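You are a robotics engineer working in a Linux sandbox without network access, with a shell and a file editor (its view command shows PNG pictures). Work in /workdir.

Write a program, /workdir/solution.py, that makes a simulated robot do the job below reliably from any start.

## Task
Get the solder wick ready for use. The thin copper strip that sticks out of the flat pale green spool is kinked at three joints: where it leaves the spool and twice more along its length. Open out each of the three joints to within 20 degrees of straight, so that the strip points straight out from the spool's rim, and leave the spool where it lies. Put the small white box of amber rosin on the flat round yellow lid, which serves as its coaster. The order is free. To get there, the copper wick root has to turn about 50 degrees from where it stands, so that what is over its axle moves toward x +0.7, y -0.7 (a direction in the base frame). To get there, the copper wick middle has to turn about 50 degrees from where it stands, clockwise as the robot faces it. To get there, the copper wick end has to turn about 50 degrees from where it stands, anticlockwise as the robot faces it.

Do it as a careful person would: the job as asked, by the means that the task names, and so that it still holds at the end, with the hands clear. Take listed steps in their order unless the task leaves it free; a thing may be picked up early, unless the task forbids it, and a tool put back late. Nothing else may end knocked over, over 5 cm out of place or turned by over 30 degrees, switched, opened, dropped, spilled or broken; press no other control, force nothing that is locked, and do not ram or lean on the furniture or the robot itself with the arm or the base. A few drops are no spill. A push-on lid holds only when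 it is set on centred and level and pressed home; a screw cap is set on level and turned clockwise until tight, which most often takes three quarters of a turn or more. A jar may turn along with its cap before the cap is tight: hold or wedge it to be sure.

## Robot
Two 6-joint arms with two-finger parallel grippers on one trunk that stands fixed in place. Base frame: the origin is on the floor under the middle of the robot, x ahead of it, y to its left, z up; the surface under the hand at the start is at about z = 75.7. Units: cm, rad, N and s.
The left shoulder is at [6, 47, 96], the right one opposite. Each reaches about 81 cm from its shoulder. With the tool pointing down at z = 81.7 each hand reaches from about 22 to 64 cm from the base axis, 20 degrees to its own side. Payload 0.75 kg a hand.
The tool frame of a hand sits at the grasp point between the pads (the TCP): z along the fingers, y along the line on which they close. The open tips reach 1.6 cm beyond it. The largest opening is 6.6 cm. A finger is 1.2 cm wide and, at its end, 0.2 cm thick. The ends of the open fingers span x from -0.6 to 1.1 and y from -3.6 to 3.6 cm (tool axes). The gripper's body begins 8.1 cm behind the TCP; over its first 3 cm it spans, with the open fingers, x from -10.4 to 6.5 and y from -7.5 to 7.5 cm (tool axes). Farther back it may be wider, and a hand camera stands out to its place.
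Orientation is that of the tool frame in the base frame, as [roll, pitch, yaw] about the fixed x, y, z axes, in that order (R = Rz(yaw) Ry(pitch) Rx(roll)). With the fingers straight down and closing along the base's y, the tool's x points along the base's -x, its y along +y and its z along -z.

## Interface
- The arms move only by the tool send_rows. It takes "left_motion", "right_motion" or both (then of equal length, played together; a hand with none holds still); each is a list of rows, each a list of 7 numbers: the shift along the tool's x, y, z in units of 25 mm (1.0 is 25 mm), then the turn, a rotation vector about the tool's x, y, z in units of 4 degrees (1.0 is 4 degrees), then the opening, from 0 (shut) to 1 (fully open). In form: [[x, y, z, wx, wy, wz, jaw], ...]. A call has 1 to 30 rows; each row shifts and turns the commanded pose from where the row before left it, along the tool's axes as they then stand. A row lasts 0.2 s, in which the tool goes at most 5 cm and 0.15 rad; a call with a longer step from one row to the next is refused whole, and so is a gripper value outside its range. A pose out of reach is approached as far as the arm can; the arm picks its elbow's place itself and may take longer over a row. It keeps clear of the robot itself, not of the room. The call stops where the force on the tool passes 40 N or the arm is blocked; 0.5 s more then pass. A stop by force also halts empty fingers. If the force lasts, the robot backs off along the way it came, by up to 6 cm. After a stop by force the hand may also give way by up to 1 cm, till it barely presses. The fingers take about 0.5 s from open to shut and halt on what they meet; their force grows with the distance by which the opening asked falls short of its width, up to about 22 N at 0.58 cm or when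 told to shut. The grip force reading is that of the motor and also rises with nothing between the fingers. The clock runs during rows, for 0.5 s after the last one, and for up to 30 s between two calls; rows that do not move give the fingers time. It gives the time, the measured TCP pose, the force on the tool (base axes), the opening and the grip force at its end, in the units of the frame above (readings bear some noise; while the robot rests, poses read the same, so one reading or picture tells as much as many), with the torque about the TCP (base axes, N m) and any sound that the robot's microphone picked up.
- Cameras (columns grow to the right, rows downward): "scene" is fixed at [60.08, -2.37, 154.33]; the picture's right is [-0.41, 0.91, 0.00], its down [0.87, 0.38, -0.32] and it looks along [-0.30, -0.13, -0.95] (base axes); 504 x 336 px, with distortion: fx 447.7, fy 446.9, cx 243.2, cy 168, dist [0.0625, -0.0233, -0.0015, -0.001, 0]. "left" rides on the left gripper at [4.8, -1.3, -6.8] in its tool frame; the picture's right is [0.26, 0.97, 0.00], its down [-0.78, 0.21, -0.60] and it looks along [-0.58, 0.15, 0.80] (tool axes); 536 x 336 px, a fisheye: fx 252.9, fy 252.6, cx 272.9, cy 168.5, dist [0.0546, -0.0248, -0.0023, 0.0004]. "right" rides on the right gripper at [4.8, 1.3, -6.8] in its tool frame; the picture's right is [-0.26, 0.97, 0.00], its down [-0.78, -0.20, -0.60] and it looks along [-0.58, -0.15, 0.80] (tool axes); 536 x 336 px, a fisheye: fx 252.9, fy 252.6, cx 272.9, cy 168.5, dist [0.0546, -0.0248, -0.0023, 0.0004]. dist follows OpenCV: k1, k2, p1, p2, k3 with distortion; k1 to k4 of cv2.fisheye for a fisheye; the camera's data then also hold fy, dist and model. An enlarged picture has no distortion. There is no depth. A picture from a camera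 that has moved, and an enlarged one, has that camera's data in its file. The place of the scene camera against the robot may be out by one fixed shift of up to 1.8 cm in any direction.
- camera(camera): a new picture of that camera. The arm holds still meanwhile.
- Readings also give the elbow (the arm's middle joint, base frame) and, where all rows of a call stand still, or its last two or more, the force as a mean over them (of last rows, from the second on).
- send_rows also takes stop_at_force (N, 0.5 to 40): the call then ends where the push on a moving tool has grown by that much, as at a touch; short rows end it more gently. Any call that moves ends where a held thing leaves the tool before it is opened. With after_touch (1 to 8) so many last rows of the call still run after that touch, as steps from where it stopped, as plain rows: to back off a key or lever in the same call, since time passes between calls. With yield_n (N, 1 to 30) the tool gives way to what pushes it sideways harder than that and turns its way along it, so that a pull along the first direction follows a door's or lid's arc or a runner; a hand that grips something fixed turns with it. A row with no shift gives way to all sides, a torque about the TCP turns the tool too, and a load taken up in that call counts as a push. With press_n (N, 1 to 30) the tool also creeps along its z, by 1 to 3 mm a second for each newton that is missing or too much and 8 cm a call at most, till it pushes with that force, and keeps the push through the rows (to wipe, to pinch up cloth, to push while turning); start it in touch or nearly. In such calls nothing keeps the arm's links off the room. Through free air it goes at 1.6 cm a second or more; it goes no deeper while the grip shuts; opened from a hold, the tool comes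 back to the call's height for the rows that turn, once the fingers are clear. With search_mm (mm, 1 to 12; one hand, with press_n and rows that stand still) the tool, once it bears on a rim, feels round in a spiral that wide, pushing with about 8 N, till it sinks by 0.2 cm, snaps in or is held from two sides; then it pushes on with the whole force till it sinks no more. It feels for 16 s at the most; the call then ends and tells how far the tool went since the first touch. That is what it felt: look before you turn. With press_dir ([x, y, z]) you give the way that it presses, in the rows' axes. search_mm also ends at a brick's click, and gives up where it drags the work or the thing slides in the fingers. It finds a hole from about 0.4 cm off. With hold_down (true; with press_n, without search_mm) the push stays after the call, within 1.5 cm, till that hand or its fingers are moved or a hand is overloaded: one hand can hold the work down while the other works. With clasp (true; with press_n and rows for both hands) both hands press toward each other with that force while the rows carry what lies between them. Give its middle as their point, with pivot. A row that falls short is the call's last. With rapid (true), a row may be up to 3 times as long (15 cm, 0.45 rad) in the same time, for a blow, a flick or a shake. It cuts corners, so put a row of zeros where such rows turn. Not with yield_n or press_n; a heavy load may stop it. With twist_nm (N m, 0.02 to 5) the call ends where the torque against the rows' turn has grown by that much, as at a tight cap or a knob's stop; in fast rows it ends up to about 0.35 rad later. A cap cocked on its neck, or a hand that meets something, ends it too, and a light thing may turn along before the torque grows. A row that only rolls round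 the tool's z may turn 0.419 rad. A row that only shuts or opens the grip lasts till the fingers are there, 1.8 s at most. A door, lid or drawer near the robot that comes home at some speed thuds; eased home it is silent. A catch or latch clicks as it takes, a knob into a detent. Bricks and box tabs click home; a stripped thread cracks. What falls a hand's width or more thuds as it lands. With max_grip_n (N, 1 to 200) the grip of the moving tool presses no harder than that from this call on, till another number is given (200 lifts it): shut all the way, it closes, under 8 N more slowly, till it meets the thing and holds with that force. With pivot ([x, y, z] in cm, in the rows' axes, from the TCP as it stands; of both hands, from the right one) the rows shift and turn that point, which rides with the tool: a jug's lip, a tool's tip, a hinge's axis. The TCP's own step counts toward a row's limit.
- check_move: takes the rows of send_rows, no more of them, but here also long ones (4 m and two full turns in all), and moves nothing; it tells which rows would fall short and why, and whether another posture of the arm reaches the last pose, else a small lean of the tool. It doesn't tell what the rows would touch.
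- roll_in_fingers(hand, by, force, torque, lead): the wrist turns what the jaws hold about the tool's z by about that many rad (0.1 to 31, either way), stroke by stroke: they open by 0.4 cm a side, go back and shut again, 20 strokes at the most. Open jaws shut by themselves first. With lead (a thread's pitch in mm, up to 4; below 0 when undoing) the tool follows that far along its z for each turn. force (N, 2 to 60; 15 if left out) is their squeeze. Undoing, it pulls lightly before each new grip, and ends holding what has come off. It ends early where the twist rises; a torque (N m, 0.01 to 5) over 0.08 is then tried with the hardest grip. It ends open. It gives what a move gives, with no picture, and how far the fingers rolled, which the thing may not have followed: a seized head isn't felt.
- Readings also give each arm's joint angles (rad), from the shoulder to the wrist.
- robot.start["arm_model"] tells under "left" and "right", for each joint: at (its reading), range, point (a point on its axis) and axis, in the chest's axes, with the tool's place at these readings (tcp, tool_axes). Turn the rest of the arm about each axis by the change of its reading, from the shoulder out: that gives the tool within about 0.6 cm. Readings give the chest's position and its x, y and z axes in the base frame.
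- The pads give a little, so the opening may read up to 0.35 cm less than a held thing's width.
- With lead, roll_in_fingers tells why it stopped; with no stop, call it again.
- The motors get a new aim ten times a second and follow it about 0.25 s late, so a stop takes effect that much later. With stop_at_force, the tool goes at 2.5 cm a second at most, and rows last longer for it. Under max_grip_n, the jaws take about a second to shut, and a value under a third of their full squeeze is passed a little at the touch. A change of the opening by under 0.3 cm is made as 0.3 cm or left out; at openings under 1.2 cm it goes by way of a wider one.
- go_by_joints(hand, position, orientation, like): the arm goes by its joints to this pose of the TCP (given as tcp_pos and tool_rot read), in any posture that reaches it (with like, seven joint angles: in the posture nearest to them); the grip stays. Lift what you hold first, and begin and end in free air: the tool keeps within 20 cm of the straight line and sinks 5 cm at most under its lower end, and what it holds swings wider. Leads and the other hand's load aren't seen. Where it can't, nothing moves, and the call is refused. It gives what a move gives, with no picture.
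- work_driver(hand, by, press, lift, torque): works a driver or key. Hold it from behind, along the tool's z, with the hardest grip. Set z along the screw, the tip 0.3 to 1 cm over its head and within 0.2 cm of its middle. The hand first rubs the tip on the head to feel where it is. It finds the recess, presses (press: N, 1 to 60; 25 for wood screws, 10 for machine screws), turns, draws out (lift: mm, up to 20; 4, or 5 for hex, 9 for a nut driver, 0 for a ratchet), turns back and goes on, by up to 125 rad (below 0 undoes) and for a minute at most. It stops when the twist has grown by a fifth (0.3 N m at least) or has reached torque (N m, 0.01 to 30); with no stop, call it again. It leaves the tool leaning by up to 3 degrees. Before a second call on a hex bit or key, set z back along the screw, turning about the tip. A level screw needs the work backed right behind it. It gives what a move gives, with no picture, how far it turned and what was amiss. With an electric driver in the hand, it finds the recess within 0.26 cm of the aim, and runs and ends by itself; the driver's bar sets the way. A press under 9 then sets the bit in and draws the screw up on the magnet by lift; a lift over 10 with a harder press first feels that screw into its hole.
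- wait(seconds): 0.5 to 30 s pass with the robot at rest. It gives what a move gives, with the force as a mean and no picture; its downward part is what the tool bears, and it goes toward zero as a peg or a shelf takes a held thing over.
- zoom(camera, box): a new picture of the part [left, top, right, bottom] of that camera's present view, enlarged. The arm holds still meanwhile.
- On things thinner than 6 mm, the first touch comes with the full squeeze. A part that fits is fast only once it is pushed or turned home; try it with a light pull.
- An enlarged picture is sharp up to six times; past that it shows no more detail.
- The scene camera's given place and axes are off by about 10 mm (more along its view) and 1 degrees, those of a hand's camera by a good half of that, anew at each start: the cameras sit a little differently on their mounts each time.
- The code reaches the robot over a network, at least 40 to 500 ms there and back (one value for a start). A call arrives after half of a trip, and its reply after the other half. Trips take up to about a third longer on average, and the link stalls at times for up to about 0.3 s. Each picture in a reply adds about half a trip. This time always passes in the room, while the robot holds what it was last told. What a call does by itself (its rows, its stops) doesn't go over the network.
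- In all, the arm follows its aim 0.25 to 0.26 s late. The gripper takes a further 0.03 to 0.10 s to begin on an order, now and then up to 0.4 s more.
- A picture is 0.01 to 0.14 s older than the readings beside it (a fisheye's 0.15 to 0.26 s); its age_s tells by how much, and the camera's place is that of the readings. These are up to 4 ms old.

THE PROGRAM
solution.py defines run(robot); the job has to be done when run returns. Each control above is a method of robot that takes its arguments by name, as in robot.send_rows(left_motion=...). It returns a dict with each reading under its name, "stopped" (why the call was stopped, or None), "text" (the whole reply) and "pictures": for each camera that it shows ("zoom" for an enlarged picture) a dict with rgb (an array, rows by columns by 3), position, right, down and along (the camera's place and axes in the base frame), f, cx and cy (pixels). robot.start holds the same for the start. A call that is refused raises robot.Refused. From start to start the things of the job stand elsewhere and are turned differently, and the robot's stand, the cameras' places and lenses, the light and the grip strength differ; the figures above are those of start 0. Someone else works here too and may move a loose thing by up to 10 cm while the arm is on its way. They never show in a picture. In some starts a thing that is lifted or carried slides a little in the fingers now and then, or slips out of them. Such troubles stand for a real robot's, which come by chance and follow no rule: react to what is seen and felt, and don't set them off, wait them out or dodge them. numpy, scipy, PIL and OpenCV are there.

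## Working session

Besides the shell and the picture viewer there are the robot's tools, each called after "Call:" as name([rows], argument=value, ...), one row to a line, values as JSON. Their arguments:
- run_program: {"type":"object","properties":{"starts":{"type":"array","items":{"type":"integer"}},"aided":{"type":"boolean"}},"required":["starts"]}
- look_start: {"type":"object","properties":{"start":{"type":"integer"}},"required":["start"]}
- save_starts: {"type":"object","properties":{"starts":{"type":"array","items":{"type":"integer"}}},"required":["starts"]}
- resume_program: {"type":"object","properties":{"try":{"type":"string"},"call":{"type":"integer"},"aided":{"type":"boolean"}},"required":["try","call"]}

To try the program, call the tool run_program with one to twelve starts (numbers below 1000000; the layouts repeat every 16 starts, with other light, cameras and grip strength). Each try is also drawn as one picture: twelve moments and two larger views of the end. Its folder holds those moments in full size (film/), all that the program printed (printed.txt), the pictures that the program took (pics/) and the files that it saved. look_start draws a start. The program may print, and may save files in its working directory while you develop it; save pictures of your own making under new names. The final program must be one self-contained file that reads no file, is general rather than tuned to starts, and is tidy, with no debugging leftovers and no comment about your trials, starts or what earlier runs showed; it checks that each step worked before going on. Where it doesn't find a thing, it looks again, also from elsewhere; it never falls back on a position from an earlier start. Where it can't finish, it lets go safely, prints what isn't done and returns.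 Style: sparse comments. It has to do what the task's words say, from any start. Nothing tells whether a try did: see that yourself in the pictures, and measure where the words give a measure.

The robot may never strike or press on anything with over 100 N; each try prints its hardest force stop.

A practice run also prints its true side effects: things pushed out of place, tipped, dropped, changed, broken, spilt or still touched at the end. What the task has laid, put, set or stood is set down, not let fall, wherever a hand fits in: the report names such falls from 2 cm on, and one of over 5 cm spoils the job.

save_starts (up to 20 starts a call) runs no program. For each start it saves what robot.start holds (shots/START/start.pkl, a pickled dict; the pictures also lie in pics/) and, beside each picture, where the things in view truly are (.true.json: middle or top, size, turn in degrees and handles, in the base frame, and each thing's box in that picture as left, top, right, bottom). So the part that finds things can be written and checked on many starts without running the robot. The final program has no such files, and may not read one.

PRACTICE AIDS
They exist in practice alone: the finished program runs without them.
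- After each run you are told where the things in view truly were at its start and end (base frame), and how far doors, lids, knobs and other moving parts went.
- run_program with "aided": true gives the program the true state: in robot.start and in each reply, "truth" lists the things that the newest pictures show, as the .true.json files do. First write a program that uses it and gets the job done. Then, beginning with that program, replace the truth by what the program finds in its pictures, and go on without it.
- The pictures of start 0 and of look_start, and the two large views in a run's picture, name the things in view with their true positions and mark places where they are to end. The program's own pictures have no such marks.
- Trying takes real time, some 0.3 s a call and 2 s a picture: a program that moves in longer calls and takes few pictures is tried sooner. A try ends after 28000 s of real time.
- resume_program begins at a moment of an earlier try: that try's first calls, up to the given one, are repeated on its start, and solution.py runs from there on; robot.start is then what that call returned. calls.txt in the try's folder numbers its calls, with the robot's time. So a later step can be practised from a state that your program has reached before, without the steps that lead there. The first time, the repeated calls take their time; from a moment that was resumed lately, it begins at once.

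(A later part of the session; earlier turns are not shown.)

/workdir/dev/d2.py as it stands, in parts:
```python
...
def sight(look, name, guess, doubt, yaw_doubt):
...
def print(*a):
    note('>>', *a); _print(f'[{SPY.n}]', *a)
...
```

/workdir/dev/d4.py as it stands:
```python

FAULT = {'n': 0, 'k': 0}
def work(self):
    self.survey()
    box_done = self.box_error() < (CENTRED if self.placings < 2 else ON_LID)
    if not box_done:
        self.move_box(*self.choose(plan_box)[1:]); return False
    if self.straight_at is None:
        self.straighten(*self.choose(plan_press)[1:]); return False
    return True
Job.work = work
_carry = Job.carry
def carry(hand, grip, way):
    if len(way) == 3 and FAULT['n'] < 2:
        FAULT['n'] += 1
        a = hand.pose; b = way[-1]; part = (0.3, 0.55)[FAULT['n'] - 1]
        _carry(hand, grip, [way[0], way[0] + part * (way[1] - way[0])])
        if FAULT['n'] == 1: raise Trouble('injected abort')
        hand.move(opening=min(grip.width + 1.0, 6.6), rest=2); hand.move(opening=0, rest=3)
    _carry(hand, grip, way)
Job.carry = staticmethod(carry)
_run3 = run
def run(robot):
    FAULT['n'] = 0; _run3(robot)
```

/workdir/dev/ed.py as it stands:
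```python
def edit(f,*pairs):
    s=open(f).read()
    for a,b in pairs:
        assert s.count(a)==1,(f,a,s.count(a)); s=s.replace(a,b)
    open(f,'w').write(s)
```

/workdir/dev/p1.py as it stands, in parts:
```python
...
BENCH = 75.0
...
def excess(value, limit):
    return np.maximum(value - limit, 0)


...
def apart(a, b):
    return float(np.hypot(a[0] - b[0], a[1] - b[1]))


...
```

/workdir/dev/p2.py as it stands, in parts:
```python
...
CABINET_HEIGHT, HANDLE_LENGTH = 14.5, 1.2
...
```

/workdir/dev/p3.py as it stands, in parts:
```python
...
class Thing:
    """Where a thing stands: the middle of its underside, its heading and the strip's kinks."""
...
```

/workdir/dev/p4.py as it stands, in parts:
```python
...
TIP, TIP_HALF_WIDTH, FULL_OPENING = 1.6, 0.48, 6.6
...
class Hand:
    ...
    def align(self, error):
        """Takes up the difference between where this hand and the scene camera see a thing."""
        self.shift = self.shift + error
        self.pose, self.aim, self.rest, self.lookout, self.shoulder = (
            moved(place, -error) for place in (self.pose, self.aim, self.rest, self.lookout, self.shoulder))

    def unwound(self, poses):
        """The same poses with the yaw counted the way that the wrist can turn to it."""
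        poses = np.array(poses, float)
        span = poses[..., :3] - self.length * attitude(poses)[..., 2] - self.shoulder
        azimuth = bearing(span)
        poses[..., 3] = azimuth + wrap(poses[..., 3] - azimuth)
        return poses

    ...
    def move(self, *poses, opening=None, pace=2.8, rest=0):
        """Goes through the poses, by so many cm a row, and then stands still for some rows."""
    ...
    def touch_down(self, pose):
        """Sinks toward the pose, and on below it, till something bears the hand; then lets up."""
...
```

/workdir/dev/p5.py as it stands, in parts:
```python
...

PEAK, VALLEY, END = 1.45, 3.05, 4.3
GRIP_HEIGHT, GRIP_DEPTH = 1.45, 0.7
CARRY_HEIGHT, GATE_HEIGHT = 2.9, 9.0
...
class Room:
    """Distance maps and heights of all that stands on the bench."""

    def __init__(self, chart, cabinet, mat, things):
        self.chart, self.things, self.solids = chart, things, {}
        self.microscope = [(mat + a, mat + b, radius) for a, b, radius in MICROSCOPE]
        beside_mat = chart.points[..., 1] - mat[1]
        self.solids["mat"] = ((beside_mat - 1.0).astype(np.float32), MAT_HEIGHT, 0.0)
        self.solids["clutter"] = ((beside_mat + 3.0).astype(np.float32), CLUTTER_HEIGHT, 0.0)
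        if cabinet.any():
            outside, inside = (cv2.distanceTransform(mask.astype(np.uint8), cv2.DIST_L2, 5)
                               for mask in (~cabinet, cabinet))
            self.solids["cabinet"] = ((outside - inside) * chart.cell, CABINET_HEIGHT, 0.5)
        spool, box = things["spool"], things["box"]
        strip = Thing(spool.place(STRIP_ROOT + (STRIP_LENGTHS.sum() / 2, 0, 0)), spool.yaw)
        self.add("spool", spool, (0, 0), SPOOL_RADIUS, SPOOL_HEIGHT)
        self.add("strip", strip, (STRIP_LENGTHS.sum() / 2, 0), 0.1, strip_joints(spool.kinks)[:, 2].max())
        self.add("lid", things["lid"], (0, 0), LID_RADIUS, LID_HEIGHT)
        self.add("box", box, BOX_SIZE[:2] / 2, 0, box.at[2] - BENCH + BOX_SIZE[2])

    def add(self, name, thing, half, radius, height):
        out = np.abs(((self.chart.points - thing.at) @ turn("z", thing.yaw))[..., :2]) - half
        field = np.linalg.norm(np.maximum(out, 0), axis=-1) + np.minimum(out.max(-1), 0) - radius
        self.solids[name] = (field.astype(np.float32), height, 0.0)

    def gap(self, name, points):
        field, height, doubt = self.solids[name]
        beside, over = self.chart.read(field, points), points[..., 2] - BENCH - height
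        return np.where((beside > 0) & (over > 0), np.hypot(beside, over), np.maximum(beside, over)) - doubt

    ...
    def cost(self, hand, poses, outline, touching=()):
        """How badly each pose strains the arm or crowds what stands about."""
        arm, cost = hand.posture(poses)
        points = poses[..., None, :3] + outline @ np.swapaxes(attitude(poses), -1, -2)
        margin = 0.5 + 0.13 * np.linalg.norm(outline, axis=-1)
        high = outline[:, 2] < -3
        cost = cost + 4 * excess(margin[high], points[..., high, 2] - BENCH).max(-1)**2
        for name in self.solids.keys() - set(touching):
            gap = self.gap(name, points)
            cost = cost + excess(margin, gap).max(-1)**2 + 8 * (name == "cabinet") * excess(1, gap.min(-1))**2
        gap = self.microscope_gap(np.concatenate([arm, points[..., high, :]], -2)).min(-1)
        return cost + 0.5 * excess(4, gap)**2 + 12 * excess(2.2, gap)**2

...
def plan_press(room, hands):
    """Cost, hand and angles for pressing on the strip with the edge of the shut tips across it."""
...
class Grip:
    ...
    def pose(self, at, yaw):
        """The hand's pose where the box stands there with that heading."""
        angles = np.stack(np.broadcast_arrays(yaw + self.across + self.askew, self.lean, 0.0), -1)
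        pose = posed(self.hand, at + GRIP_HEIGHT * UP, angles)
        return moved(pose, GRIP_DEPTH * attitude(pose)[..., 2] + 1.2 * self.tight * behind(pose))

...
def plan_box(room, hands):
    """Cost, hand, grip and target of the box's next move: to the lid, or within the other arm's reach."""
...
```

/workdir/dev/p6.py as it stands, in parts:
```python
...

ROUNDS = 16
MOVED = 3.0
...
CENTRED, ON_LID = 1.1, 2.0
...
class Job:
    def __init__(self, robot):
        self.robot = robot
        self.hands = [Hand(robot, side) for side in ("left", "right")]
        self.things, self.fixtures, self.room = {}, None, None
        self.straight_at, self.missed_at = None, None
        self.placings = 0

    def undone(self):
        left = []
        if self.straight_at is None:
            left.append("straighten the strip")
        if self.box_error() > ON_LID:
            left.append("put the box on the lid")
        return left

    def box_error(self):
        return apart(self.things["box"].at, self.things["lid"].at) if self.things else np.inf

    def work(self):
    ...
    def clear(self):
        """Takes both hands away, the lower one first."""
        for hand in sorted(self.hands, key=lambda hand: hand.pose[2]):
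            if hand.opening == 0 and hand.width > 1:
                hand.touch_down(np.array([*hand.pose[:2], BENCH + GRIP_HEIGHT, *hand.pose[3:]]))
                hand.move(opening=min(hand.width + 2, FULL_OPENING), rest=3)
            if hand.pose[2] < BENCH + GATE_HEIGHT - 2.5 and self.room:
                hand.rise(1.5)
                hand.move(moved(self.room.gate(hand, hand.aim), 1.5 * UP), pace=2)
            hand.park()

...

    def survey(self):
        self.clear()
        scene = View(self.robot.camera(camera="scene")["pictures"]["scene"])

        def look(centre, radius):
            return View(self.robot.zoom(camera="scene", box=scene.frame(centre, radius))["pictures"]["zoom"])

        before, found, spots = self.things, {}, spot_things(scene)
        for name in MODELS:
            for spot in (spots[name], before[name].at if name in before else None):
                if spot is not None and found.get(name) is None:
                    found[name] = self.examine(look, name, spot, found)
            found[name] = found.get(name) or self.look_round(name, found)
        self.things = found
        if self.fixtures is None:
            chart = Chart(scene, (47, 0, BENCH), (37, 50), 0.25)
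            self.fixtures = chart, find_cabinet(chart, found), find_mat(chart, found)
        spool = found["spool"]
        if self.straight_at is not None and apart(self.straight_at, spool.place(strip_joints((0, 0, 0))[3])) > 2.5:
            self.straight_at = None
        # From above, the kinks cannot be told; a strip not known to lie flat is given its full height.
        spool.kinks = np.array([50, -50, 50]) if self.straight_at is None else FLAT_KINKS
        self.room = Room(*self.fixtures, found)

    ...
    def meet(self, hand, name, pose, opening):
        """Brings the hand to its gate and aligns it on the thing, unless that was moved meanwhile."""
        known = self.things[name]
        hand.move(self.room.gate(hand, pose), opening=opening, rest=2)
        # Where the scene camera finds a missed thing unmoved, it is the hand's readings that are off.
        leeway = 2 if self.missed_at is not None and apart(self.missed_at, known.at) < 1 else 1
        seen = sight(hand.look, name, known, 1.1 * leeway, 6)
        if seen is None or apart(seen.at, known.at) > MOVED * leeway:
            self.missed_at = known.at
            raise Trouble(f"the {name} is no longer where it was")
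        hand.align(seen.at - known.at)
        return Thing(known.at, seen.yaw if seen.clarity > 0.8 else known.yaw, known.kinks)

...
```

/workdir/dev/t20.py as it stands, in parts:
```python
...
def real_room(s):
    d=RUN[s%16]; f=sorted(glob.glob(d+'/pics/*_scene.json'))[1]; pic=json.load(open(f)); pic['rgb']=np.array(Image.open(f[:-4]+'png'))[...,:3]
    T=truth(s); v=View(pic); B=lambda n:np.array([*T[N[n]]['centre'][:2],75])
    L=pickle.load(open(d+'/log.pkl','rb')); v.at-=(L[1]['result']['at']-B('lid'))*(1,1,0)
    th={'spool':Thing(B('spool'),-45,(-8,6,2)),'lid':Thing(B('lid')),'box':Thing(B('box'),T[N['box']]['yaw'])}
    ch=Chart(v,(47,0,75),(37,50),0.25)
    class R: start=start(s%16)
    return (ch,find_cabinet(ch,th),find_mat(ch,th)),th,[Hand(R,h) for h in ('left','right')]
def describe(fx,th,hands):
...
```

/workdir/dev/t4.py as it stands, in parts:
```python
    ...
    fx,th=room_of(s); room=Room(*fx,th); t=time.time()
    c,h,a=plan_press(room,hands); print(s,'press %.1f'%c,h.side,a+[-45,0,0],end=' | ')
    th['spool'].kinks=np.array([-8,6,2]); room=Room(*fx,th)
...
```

```bash
cd /workdir/dev; cat > t28.py <<'E'
from t20 import *
for s in range(16):
    fx,th,hands=real_room(s); t2=dict(th); t2['spool']=Thing(th['spool'].at,-45,(50,-50,50)); room=Room(*fx,t2)
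    c,h,a=plan_press(room,hands)
    print(s,'press %.1f'%c,h.side[0],a.astype(int),'box1st %.1f |'%plan_box(room,hands)[0],describe(fx,th,hands)[1].replace('way cab','wc')[:170])
E
OMP_NUM_THREADS=1 python3 t28.py > /tmp/old.txt & sleep 3; python3 - <<'E'
from ed import edit
edit('p5.py',
('PEAK, VALLEY, END = 1.45,','PEAK, VALLEY, END = 1.25,'),
('"""Distance maps and heights of all that stands on the bench."""','"""What stands on the bench, each as a distance map, a height and the least gap to keep from it."""'),
('CLUTTER_HEIGHT, 0.0)','CLUTTER_HEIGHT, -1.0)'),
('((outside - inside) * chart.cell, CABINET_HEIGHT, 0.5)','((outside - inside) * chart.cell - 0.5, CABINET_HEIGHT + 0.5, 1.0)'),
('(field.astype(np.float32), height, 0.0)','(field.astype(np.float32), height, 0.7)'),
('field, height, doubt = self.solids[name]','field, height, _ = self.solids[name]'),
('np.maximum(beside, over)) - doubt','np.maximum(beside, over))'),
('''            gap = self.gap(name, points)
            cost = cost + excess(margin, gap).max(-1)**2 + 8 * (name == "cabinet") * excess(1, gap.min(-1))**2
''','''            gap, least = self.gap(name, points), self.solids[name][2]
            cost = cost + (excess(margin, gap)**2 + 8 * excess(least, gap)**2).max(-1)
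'''))
edit('p6.py',
('ROUNDS = 16','ROUNDS = 14'),
('''        # Where the scene camera finds a missed thing unmoved, it is the hand's readings that are off.
        leeway = 2 if self.missed_at is not None and apart(self.missed_at, known.at) < 1 else 1
        seen = sight(hand.look, name, known, 1.1 * leeway, 6)
        if seen is None or apart(seen.at, known.at) > MOVED * leeway:
            self.missed_at = known.at
''','''        # Where the scene camera finds a missed thing unmoved, it is the hand's readings that are off.
        again = self.missed_at is not None and apart(self.missed_at, known.at) < 1
        seen = sight(hand.look, name, known, 1.1 * (1 + again), 6)
        if seen is None or apart(seen.at, known.at) > MOVED * (1 + again):
            self.missed_at = known.at
            if again:
                hand.forget_calibration()
'''))
edit('p4.py',
('''    def unwound(self, poses):''','''    def forget_calibration(self):
        self.align(-self.shift)
        self.camera_offset = None

    def unwound(self, poses):'''))
E
OMP_NUM_THREADS=1 python3 t28.py > /tmp/new.txt; wait; paste -d'\n' /tmp/old.txt /tmp/new.txt | cut -c1-150
```

```text
0 press 0.0 r [90  5  0] box1st 1.9 | 1.9 r w2 lean 33 yaw 7>40 skew -20 mic 4.0 cab 2.9 sp 10.3  back 3 wc 2.3 mic 4.4 rc 0.4
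0 press 0.0 r [89  5  0] box1st 2.0 | 2.0 r w2 lean 33 yaw 7>32 skew -20 mic 4.0 cab 2.9 sp 10.3  back 3 wc 2.4 mic 4.4 rc 0.5
1 press 0.3 r [ 89   5 -12] box1st 1.8 | 1.8 r w2 lean 36 yaw 11>38 skew 0 mic 5.7 cab 2.6 sp 6.8  back 3 wc 3.1 mic 5.9 rc 0.5
1 press 0.4 r [ 90  10 -12] box1st 2.8 | 2.5 r w2 lean 33 yaw 11>38 skew 0 mic 5.6 cab 2.9 sp 7.1 T back 0 wc 3.1 mic 5.7 rc 0.3
2 press 1.6 l [ 90   5 -30] box1st 4.2 | 4.2 l w5 lean 36 yaw -45>-52 skew 8 mic 43.5 cab 1.4 sp 4.8  back 0 wc 1.8 mic 43.4 rc 0.2
2 press 2.0 l [ 90  10 -24] box1st 4.3 | 4.3 l w5 lean 36 yaw -53>-53 skew 0 mic 44.8 cab 0.8 sp 4.3  back 3 wc 0.8 mic 44.3 rc 0.4
3 press 1.3 r [102  10 -18] box1st 2.0 | 2.0 l w5 lean 33 yaw -57>-45 skew 0 mic 37.8 cab 14.5 sp 8.6  back 0 wc 2.7 mic 37.8 rc 0.3
3 press 1.5 r [ 90  15 -18] box1st 2.1 | 2.1 l w5 lean 33 yaw -57>-52 skew 0 mic 37.8 cab 14.5 sp 8.6  back 3 wc 1.8 mic 37.8 rc 0.3
4 press 0.0 r [90  5  0] box1st 1.3 | 1.2 r w2 lean 33 yaw -48>0 skew 0 mic 7.9 cab 8.2 sp 9.0  back 0 wc 3.8 mic 10.9 rc 0.5
4 press 0.0 r [89  5  0] box1st 1.4 | 1.2 r w2 lean 33 yaw -48>0 skew 0 mic 7.9 cab 8.2 sp 9.0  back 0 wc 3.8 mic 10.9 rc 0.5
5 press 0.3 r [90 10 -6] box1st 2.7 | 2.3 r w5 lean 36 yaw -16>8 skew 0 mic 6.1 cab 2.5 sp 10.4  back 0 wc 2.1 mic 5.7 rc 0.3
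5 press 0.3 r [101   5  -6] box1st 2.8 | 2.4 r w5 lean 36 yaw -16>8 skew 0 mic 6.1 cab 2.4 sp 10.4  back 0 wc 2.1 mic 5.7 rc 0.4
6 press 0.2 r [ 89   5 -12] box1st 4.7 | 4.6 l w2 lean 36 yaw -59>-60 skew 0 mic 41.2 cab 6.7 sp 2.8 T back 3 wc 2.1 mic 41.2 rc 0.7
6 press 0.3 r [90  5 -6] box1st 4.7 | 4.6 l w2 lean 36 yaw -59>-60 skew 0 mic 41.2 cab 6.7 sp 2.8 T back 3 wc 2.1 mic 41.2 rc 0.7
7 press 0.3 r [ 90   5 -12] box1st 4.9 | 4.9 r w5 lean 33 yaw -57>15 skew 0 mic 3.5 cab 1.2 sp 6.9  back 3 wc 1.2 mic 3.1 rc 1.6
7 press 0.3 r [ 90   5 -12] box1st 4.9 | 4.9 r w5 lean 33 yaw -57>15 skew 0 mic 3.5 cab 1.2 sp 6.9  back 3 wc 1.2 mic 3.1 rc 1.6
8 press 0.0 r [90  5  0] box1st 4.4 | 4.4 r w5 lean 39 yaw 12>15 skew -8 mic 7.0 cab 1.5 sp 9.0  back 0 wc 2.2 mic 8.5 rc 0.1
8 press 0.0 r [89  5  0] box1st 4.8 | 4.7 r w5 lean 42 yaw 12>15 skew -8 mic 7.1 cab 2.1 sp 9.7  back 0 wc 2.2 mic 8.6 rc 0.1
9 press 0.6 l [-90   5  18] box1st 2.4 | 1.7 l w5 lean 30 yaw -16>-8 skew 0 mic 33.4 cab 3.0 sp 6.7  back 0 wc 3.9 mic 33.4 rc 0.1
9 press 1.0 l [ 90  10 -18] box1st 2.5 | 1.8 l w5 lean 30 yaw -16>-0 skew 0 mic 33.4 cab 2.9 sp 6.7  back 0 wc 3.9 mic 33.4 rc 0.2
10 press 0.1 r [90  5 -6] box1st 6.1 | 6.0 r w2 lean 30 yaw -34>-0 skew 0 mic 3.9 cab 9.1 sp 12.5  back 0 wc 9.7 mic 3.8 rc 0.4 | 1.9 l w2 lean 36 yaw
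10 press 0.1 r [90  5 -6] box1st 6.1 | 6.0 r w2 lean 30 yaw -34>-0 skew 0 mic 3.9 cab 9.0 sp 12.5  back 0 wc 9.6 mic 3.8 rc 0.4 | 2.2 l w2 lean 36 yaw
11 press 0.2 r [ 90   5 -12] box1st 4.8 | 4.4 r w5 lean 39 yaw 11>37 skew -8 mic 3.7 cab 5.7 sp 11.4  back 3 wc 4.2 mic 3.6 rc 1.0
11 press 0.3 r [ 90   5 -12] box1st 4.8 | 4.4 r w5 lean 39 yaw 11>37 skew -8 mic 3.7 cab 5.6 sp 11.4  back 3 wc 4.2 mic 3.6 rc 1.0
12 press 0.2 r [89  5 -6] box1st 2.6 | 1.5 r w2 lean 33 yaw -67>-8 skew 0 mic 10.9 cab 8.4 sp 9.4  back 0 wc 3.1 mic 11.5 rc 0.7
12 press 0.2 r [90  5 -6] box1st 3.6 | 1.6 r w2 lean 33 yaw -67>-8 skew 0 mic 10.9 cab 8.4 sp 9.4  back 0 wc 3.1 mic 11.5 rc 0.8
13 press 1.3 r [102  10 -18] box1st 11.3 | 10.4 r w2 lean 42 yaw -31>42 skew -40 mic 4.1 cab 4.3 sp 4.6  back 6 wc 3.4 mic 3.5 rc 4.4
13 press 1.5 r [ 90  15 -18] box1st 11.3 | 10.4 r w2 lean 42 yaw -31>42 skew -40 mic 4.1 cab 4.3 sp 4.6  back 6 wc 3.4 mic 3.5 rc 4.4
14 press 0.6 l [-90   5  18] box1st 2.0 | 1.2 l w2 lean 33 yaw 11>-3 skew -10 mic 30.3 cab 11.3 sp 5.7  back 0 wc 3.3 mic 30.5 rc 0.2
14 press 1.0 l [ 89  10 -18] box1st 2.0 | 1.2 l w2 lean 33 yaw 11>-3 skew -10 mic 30.3 cab 11.3 sp 5.7  back 0 wc 3.3 mic 30.5 rc 0.2
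15 press 0.2 l [-90   5  12] box1st 4.8 | 4.8 l w2 lean 39 yaw 4>2 skew -20 mic 30.8 cab 1.4 sp 8.2  back 3 wc 0.7 mic 30.9 rc 0.2
15 press 0.3 l [ 89   5 -12] box1st 4.4 | 4.4 l w2 lean 36 yaw 4>2 skew -20 mic 30.8 cab 1.5 sp 8.5 T back 3 wc 0.7 mic 30.8 rc 0.2
```

```bash
cd /workdir/dev; python3 - <<'E'
from ed import edit
edit('p6.py',
('''        self.placings = 0

    def undone(self):
        left = []
        if self.straight_at is None:
            left.append("straighten the strip")
        if self.box_error() > ON_LID:
            left.append("put the box on the lid")
        return left

    def box_error(self):
        return apart(self.things["box"].at, self.things["lid"].at) if self.things else np.inf
''','''        self.box_error, self.placings = np.inf, 0

    def undone(self):
        checks = {"straighten the strip": self.straight_at is not None,
                  "put the box on the lid": self.box_error < ON_LID}
        return [step for step, done in checks.items() if not done]
'''),
('self.box_error() <','self.box_error <'),
('''        """Takes both hands away, the lower one first."""
        for hand in sorted(self.hands, key=lambda hand: hand.pose[2]):
            if hand.opening == 0 and hand.width > 1:
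                hand.touch_down(np.array([*hand.pose[:2], BENCH + GRIP_HEIGHT, *hand.pose[3:]]))
                hand.move(opening=min(hand.width + 2, FULL_OPENING), rest=3)
            if hand.pose[2] < BENCH + GATE_HEIGHT - 2.5 and self.room:
''','''        """Sets down what is still held and takes both hands away, the lower one first."""
        for hand in sorted(self.hands, key=lambda hand: hand.pose[2]):
            if self.room and hand.pose[2] < BENCH + GATE_HEIGHT - 2:
                if hand.opening == 0 and hand.width > 1:
                    hand.touch_down(np.array([*hand.pose[:2], BENCH + GRIP_HEIGHT, *hand.pose[3:]]))
                    hand.move(opening=min(hand.width + 2, FULL_OPENING), rest=3)
'''),
('''    def survey(self):
        self.clear()
''','''    def survey(self):
        self.box_error = np.inf
        self.clear()
'''),
('''        self.things = found
''','''        self.things, self.box_error = found, apart(found["box"].at, found["lid"].at)
'''))
edit('d4.py',('self.box_error() <','self.box_error <'),("min(grip.width + 1.0, 6.6), rest=2)","min(grip.width + 0.4, 6.6), rest=5)"))
E
./mk.sh p1.py p2.py p3.py p4.py p5.py p6.py d2.py d4.py
```

```text
1278 /workdir/solution.py
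```

Call:
run_program(starts=[150,152,153,156,158])

```text
start 150: the program ran to its end; ended at 457 s after 304 calls; force stops 0; side effects: none; picture: runs/030_start150/film.png
truly, at the start (base frame, cm): copper wick middle middle [44.4, -9.2, 76.5], turned to -50.0 degrees (shut -60.0, open 60.0); rosin box middle [49.6, -9.1, 76.1], turned -59.0 degrees; flux tub lid middle [54.0, 4.2, 75.4], turned -90.0 degrees; ring light switch middle [42.9, -41.2, 102.3], turned to 44.0 degrees (shut 0.0, open 44.0); microscope head middle [36.2, -45.0, 104.8], slid to -0.0 (shut -2.0, open 2.0); focus knob middle [46.1, -52.6, 96.5], turned to -0.2 degrees (shut -300.0, open 300.0); microscope cord middle [58.3, -36.9, 85.1]; dust blower middle [36.8, -39.7, 78.8]; flux paste tub middle [40.6, -31.9, 77.8], turned -145.0 degrees; battery cell pack middle [53.0, -34.3, 78.2], turned -90.0 degrees; heat tape roll middle [51.9, -34.5, 77.0], turned -90.0 degrees; grey chip middle [39.6, -49.2, 76.1], turned -94.0 degrees; green chip middle [40.8, -50.6, 76.1], turned -94.0 degrees; paste jar lid middle [43.5, -53.1, 76.4], turned -90.0 degrees; solder paste jar middle [36.6, -53.0, 77.5], turned 10.0 degrees; solder wick spool middle [42.0, -6.0, 75.4], turned -90.0 degrees
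truly, at the end (base frame, cm): rosin box middle [54.2, 3.8, 77.0], turned 33.0 degrees; flux tub lid middle [54.1, 4.0, 75.4], turned -90.0 degrees; microscope head middle [36.2, -45.0, 104.8], slid to -0.0 (shut -2.0, open 2.0); flux paste tub middle [40.6, -31.9, 77.8], turned -145.0 degrees; dust blower middle [36.8, -39.7, 78.8]; ring light switch middle [42.9, -41.2, 102.3], turned to 44.0 degrees (shut 0.0, open 44.0); solder wick spool middle [41.2, -6.8, 75.4], turned -85.0 degrees
truly, parts that move: copper wick middle turns from -60 (shut) to 60 (open) degrees: -50 at the start, -53.4 to 11.5 on the way, 5.4 at the end; ring light switch turns from 0 (shut) to 44 (open) degrees: 44 at the start, 44 to 44 on the way, 44 at the end; microscope head slides from -20 (shut) to 20 (open) mm: -0 at the start, -0 to -0 on the way, -0 at the end; focus knob turns from -300 (shut) to 300 (open) degrees: -0.2 at the start, -0.2 to -0.2 on the way, -0.2 at the end; copper wick root turns from -60 (shut) to 60 (open) degrees: 49.9 at the start, -10 to 49.9 on the way, -7.5 at the end; copper wick end turns from -60 (shut) to 60 (open) degrees: 50 at the start, 2 to 50 on the way, 2 at the end; motors drawer slides from 0 (shut) to 95 (open) mm: 0 at the start, 0 to 0 on the way, 0 at the end; speakers drawer slides from 0 (shut) to 95 (open) mm: 0 at the start, 0 to 0 on the way, 0 at the end
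[22] Looking again: the left camera lost the box
[68] Looking again: injected abort
[134] Looking again: the box slipped out of the fingers
[304] The strip is straight and the box stands on the lid.

start 152: the program ran to its end; ended at 877 s after 446 calls; force stops 0; side effects: none; picture: runs/030_start152/film.png
truly, at the start (base frame, cm): copper wick end middle [45.3, -15.2, 77.2], turned to 50.0 degrees (shut -60.0, open 60.0); rosin box middle [56.8, -9.5, 76.1], turned 110.0 degrees; flux tub lid middle [54.0, -1.1, 75.4], turned -90.0 degrees; microscope head middle [36.2, -50.0, 104.8], slid to -0.0 (shut -2.0, open 2.0); flux paste tub middle [41.3, -35.0, 77.8], turned -57.0 degrees; dust blower middle [36.8, -44.7, 78.8]; microscope cord middle [58.3, -41.9, 85.1]; battery cell pack middle [53.0, -39.3, 78.2], turned -90.0 degrees; solder wick spool middle [42.0, -11.0, 75.4], turned -90.0 degrees; heat tape roll middle [51.9, -39.5, 77.0], turned -90.0 degrees; speakers drawer middle [68.3, 5.2, 86.1], slid to 0.0 (shut 0.0, open 9.5); cameras drawer middle [68.3, 11.9, 86.1], slid to 0.0 (shut 0.0, open 9.5); motors drawer middle [68.3, -1.5, 86.1], slid to 0.0 (shut 0.0, open 9.5); grey chip middle [39.6, -54.2, 76.1], turned -94.0 degrees; shields drawer middle [68.3, 5.2, 81.4], slid to 0.0 (shut 0.0, open 9.5); chips drawer middle [68.3, 11.9, 81.4], slid to 0.0 (shut 0.0, open 9.5)
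truly, at the end (base frame, cm): copper wick root middle [43.5, -13.3, 75.9], turned to 49.9 degrees (shut -60.0, open 60.0); copper wick middle middle [44.4, -14.2, 76.5], turned to -50.0 degrees (shut -60.0, open 60.0); copper wick end middle [45.3, -15.2, 77.2], turned to 50.0 degrees (shut -60.0, open 60.0); rosin box middle [55.3, -0.5, 76.9], turned -142.0 degrees; flux tub lid middle [53.9, -0.7, 75.4], turned -89.0 degrees; solder wick spool middle [42.0, -11.0, 75.4], turned -90.0 degrees; microscope head middle [36.2, -50.0, 104.8], slid to -0.0 (shut -2.0, open 2.0); flux paste tub middle [41.3, -35.0, 77.8], turned -57.0 degrees; dust blower middle [36.8, -44.7, 78.8]
truly, parts that move: copper wick end turns from -60 (shut) to 60 (open) degrees: 50 at the start, 50 to 50 on the way, 50 at the end; microscope head slides from -20 (shut) to 20 (open) mm: -0 at the start, -0 to -0 on the way, -0 at the end; speakers drawer slides from 0 (shut) to 95 (open) mm: 0 at the start, 0 to 0 on the way, 0 at the end; cameras drawer slides from 0 (shut) to 95 (open) mm: 0 at the start, 0 to 0 on the way, 0 at the end; motors drawer slides from 0 (shut) to 95 (open) mm: 0 at the start, 0 to 0 on the way, 0 at the end; shields drawer slides from 0 (shut) to 95 (open) mm: 0 at the start, 0 to 0 on the way, 0 at the end; chips drawer slides from 0 (shut) to 95 (open) mm: 0 at the start, 0 to 0 on the way, 0 at the end; ports drawer slides from 0 (shut) to 95 (open) mm: 0 at the start, 0 to 0 on the way, 0 at the end
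[20] Looking again: the right camera lost the box
[53] Looking again: injected abort
[111] Looking again: the box slipped out of the fingers
[141] Looking again: the left camera lost the box
[156] Looking again: the box is no longer where it was
[274] Looking again: no camera shows the box
[296] Looking again: no camera shows the box
[318] Looking again: no camera shows the box
[340] Looking again: no camera shows the box
[363] Looking again: no camera shows the box
[385] Looking again: no camera shows the box
[408] Looking again: no camera shows the box
[422] Looking again: the box is no longer where it was
[446] Not done: straighten the strip, put the box on the lid

start 153: the program ran to its end; ended at 301 s after 246 calls; force stops 0; side effects: none; picture: runs/030_start153/film.png
truly, at the start (base frame, cm): rosin box middle [49.7, 2.0, 76.1], turned -106.0 degrees; flux tub lid middle [51.0, 10.0, 75.4], turned -90.0 degrees; ring light switch middle [42.9, -31.2, 102.3], turned to 44.0 degrees (shut 0.0, open 44.0); microscope head middle [36.2, -35.0, 104.8], slid to -0.0 (shut -2.0, open 2.0); zoom knob middle [32.2, -37.3, 99.7], turned to 0.0 degrees (shut 0.0, open 270.0); flux paste tub middle [36.5, -20.2, 77.8], turned 138.0 degrees; dust blower middle [36.8, -29.7, 78.8]; solder wick spool middle [42.0, 4.0, 75.4], turned -90.0 degrees; battery cell pack middle [53.0, -24.3, 78.2], turned -90.0 degrees; microscope cord middle [58.3, -26.9, 85.1]; heat tape roll middle [51.9, -24.5, 77.0], turned -90.0 degrees; motors drawer middle [65.3, 9.6, 86.1], slid to 0.0 (shut 0.0, open 9.5); speakers drawer middle [65.3, 16.3, 86.1], slid to 0.0 (shut 0.0, open 9.5); ports drawer middle [65.3, 2.9, 86.1], slid to 0.0 (shut 0.0, open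 9.5); cameras drawer middle [65.3, 23.0, 86.1], slid to 0.0 (shut 0.0, open 9.5); grey chip middle [39.6, -39.2, 76.1], turned -94.0 degrees
truly, at the end (base frame, cm): rosin box middle [51.1, 10.0, 77.0], turned -90.0 degrees; flux tub lid middle [51.3, 10.5, 75.4], turned -91.0 degrees; microscope head middle [36.2, -35.0, 104.8], slid to -0.0 (shut -2.0, open 2.0); flux paste tub middle [36.5, -20.2, 77.8], turned 138.0 degrees; dust blower middle [36.8, -29.7, 78.8]; solder wick spool middle [41.8, 4.1, 75.4], turned -87.0 degrees; solder paste jar middle [36.6, -43.0, 77.5], turned 10.0 degrees; grey chip middle [39.6, -39.2, 76.1], turned -94.0 degrees; soldering iron middle [27.1, -49.5, 76.4], turned 180.0 degrees; green chip middle [40.8, -40.6, 76.1], turned -94.0 degrees
truly, parts that move: ring light switch turns from 0 (shut) to 44 (open) degrees: 44 at the start, 44 to 44 on the way, 44 at the end; microscope head slides from -20 (shut) to 20 (open) mm: -0 at the start, -0 to -0 on the way, -0 at the end; zoom knob turns from 0 (shut) to 270 (open) degrees: 0 at the start, 0 to 0 on the way, 0 at the end; motors drawer slides from 0 (shut) to 95 (open) mm: 0 at the start, 0 to 0 on the way, 0 at the end; speakers drawer slides from 0 (shut) to 95 (open) mm: 0 at the start, 0 to 0 on the way, 0 at the end; ports drawer slides from 0 (shut) to 95 (open) mm: 0 at the start, 0 to 0 on the way, 0 at the end; cameras drawer slides from 0 (shut) to 95 (open) mm: 0 at the start, 0 to 0 on the way, 0 at the end; copper wick root turns from -60 (shut) to 60 (open) degrees: 49.9 at the start, -10 to 49.9 on the way, -8.9 at the end
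[35] Looking again: injected abort
[90] Looking again: the box slipped out of the fingers
[246] The strip is straight and the box stands on the lid.

start 156: the program ran to its end; ended at 439 s after 278 calls; force stops 0; side effects: none; picture: runs/030_start156/film.png
truly, at the start (base frame, cm): rosin box middle [42.5, -17.6, 76.1], turned -67.0 degrees; flux tub lid middle [51.1, -5.0, 75.4], turned -90.0 degrees; flux paste tub middle [34.6, -36.1, 77.8], turned -6.0 degrees; microscope head middle [36.2, -50.0, 104.8], slid to -0.0 (shut -2.0, open 2.0); dust blower middle [36.8, -44.7, 78.8]; solder wick spool middle [42.0, -11.0, 75.4], turned -90.0 degrees; battery cell pack middle [53.0, -39.3, 78.2], turned -90.0 degrees; heat tape roll middle [51.9, -39.5, 77.0], turned -90.0 degrees; microscope cord middle [58.3, -41.9, 85.1]; focus knob middle [46.1, -57.6, 96.5], turned to -0.2 degrees (shut -300.0, open 300.0); ports drawer middle [65.4, -12.1, 86.1], slid to 0.0 (shut 0.0, open 9.5); grey chip middle [39.6, -54.2, 76.1], turned -94.0 degrees; keys drawer middle [65.4, -12.1, 81.4], slid to 0.0 (shut 0.0, open 9.5); green chip middle [40.8, -55.6, 76.1], turned -94.0 degrees; motors drawer middle [65.4, -5.4, 86.1], slid to 0.0 (shut 0.0, open 9.5); solder paste jar middle [36.6, -58.0, 77.5], turned 10.0 degrees
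truly, at the end (base frame, cm): copper wick root middle [43.6, -13.4, 75.2], turned to -9.1 degrees (shut -60.0, open 60.0); copper wick middle middle [44.7, -14.5, 75.0], turned to 8.5 degrees (shut -60.0, open 60.0); copper wick end middle [45.7, -15.8, 75.0], turned to 0.4 degrees (shut -60.0, open 60.0); rosin box middle [51.8, -5.2, 77.0], turned 9.0 degrees; flux tub lid middle [51.0, -5.0, 75.4], turned -89.0 degrees; flux paste tub middle [34.6, -36.1, 77.8], turned -6.0 degrees; solder wick spool middle [42.0, -10.9, 75.4], turned -91.0 degrees; microscope head middle [36.2, -50.0, 104.8], slid to -0.0 (shut -2.0, open 2.0); dust blower middle [36.8, -44.7, 78.8]
truly, parts that move: microscope head slides from -20 (shut) to 20 (open) mm: -0 at the start, -0 to -0 on the way, -0 at the end; focus knob turns from -300 (shut) to 300 (open) degrees: -0.2 at the start, -0.2 to -0.2 on the way, -0.2 at the end; ports drawer slides from 0 (shut) to 95 (open) mm: 0 at the start, 0 to 0 on the way, 0 at the end; keys drawer slides from 0 (shut) to 95 (open) mm: 0 at the start, 0 to 0 on the way, 0 at the end; motors drawer slides from 0 (shut) to 95 (open) mm: 0 at the start, 0 to 0 on the way, 0 at the end; speakers drawer slides from 0 (shut) to 95 (open) mm: 0 at the start, 0 to 0 on the way, 0 at the end; cameras drawer slides from 0 (shut) to 95 (open) mm: 0 at the start, 0 to 0 on the way, 0 at the end; shields drawer slides from 0 (shut) to 95 (open) mm: 0 at the start, 0 to 0 on the way, 0 at the end
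[21] Looking again: the right camera lost the box
[54] Looking again: injected abort
[116] Looking again: the box slipped out of the fingers
[201] Looking again: the spool is no longer where it was
[208] Looking again: the spool is no longer where it was
[278] The strip is straight and the box stands on the lid.

start 158: the program ran to its end; ended at 298 s after 238 calls; force stops 0; side effects: none; picture: runs/030_start158/film.png
truly, at the start (base frame, cm): copper wick root middle [43.5, 1.8, 75.9], turned to 49.9 degrees (shut -60.0, open 60.0); copper wick end middle [45.3, -0.2, 77.2], turned to 50.0 degrees (shut -60.0, open 60.0); rosin box middle [48.2, 4.0, 76.1], turned 21.0 degrees; flux tub lid middle [57.8, 10.0, 75.4], turned -90.0 degrees; ring light switch middle [43.0, -31.1, 102.3], turned to 44.0 degrees (shut 0.0, open 44.0); microscope head middle [36.2, -35.0, 104.8], slid to -0.0 (shut -2.0, open 2.0); solder wick spool middle [42.0, 4.0, 75.4], turned -90.0 degrees; zoom knob middle [32.2, -37.3, 99.7], turned to 0.0 degrees (shut 0.0, open 270.0); flux paste tub middle [42.1, -22.3, 77.8], turned -83.0 degrees; dust blower middle [36.8, -29.6, 78.8]; battery cell pack middle [53.0, -24.3, 78.2], turned -90.0 degrees; cameras drawer middle [72.1, 23.0, 86.1], slid to 0.0 (shut 0.0, open 9.5); speakers drawer middle [72.1, 16.3, 86.1], slid to 0.0 (shut 0.0, open 9.5); heat tape roll middle [51.9, -24.5, 77.0], turned -90.0 degrees; microscope cord middle [58.3, -26.9, 85.1]; motors drawer middle [72.1, 9.6, 86.1], slid to 0.0 (shut 0.0, open 9.5)
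truly, at the end (base frame, cm): copper wick root middle [43.6, 1.7, 75.2], turned to -7.6 degrees (shut -60.0, open 60.0); copper wick end middle [45.8, -0.7, 75.0], turned to 1.8 degrees (shut -60.0, open 60.0); rosin box middle [58.4, 8.5, 77.0], turned -22.0 degrees; flux tub lid middle [58.0, 8.6, 75.4], turned -86.0 degrees; microscope head middle [36.2, -35.0, 104.8], slid to -0.0 (shut -2.0, open 2.0); ring light switch middle [43.0, -31.1, 102.3], turned to 44.0 degrees (shut 0.0, open 44.0); dust blower middle [36.8, -29.6, 78.8]; flux paste tub middle [42.1, -22.3, 77.8], turned -83.0 degrees; solder paste jar middle [36.6, -43.0, 77.5], turned 10.0 degrees; solder wick spool middle [41.8, 4.1, 75.4], turned -88.0 degrees; grey chip middle [39.6, -39.2, 76.1], turned -94.0 degrees; soldering iron middle [27.1, -49.5, 76.4], turned 180.0 degrees; green chip middle [40.8, -40.6, 76.1], turned -94.0 degrees
truly, parts that move: copper wick root turns from -60 (shut) to 60 (open) degrees: 49.9 at the start, -9.8 to 49.9 on the way, -7.6 at the end; copper wick end turns from -60 (shut) to 60 (open) degrees: 50 at the start, 1.8 to 50 on the way, 1.8 at the end; ring light switch turns from 0 (shut) to 44 (open) degrees: 44 at the start, 44 to 44 on the way, 44 at the end; microscope head slides from -20 (shut) to 20 (open) mm: -0 at the start, -0 to -0 on the way, -0 at the end; zoom knob turns from 0 (shut) to 270 (open) degrees: 0 at the start, 0 to 0 on the way, 0 at the end; cameras drawer slides from 0 (shut) to 95 (open) mm: 0 at the start, 0 to 0 on the way, 0 at the end; speakers drawer slides from 0 (shut) to 95 (open) mm: 0 at the start, 0 to 0 on the way, 0 at the end; motors drawer slides from 0 (shut) to 95 (open) mm: 0 at the start, 0 to 0 on the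 way, 0 at the end
[36] Looking again: injected abort
[93] Looking again: the box slipped out of the fingers
[238] The strip is straight and the box stands on the lid.
```

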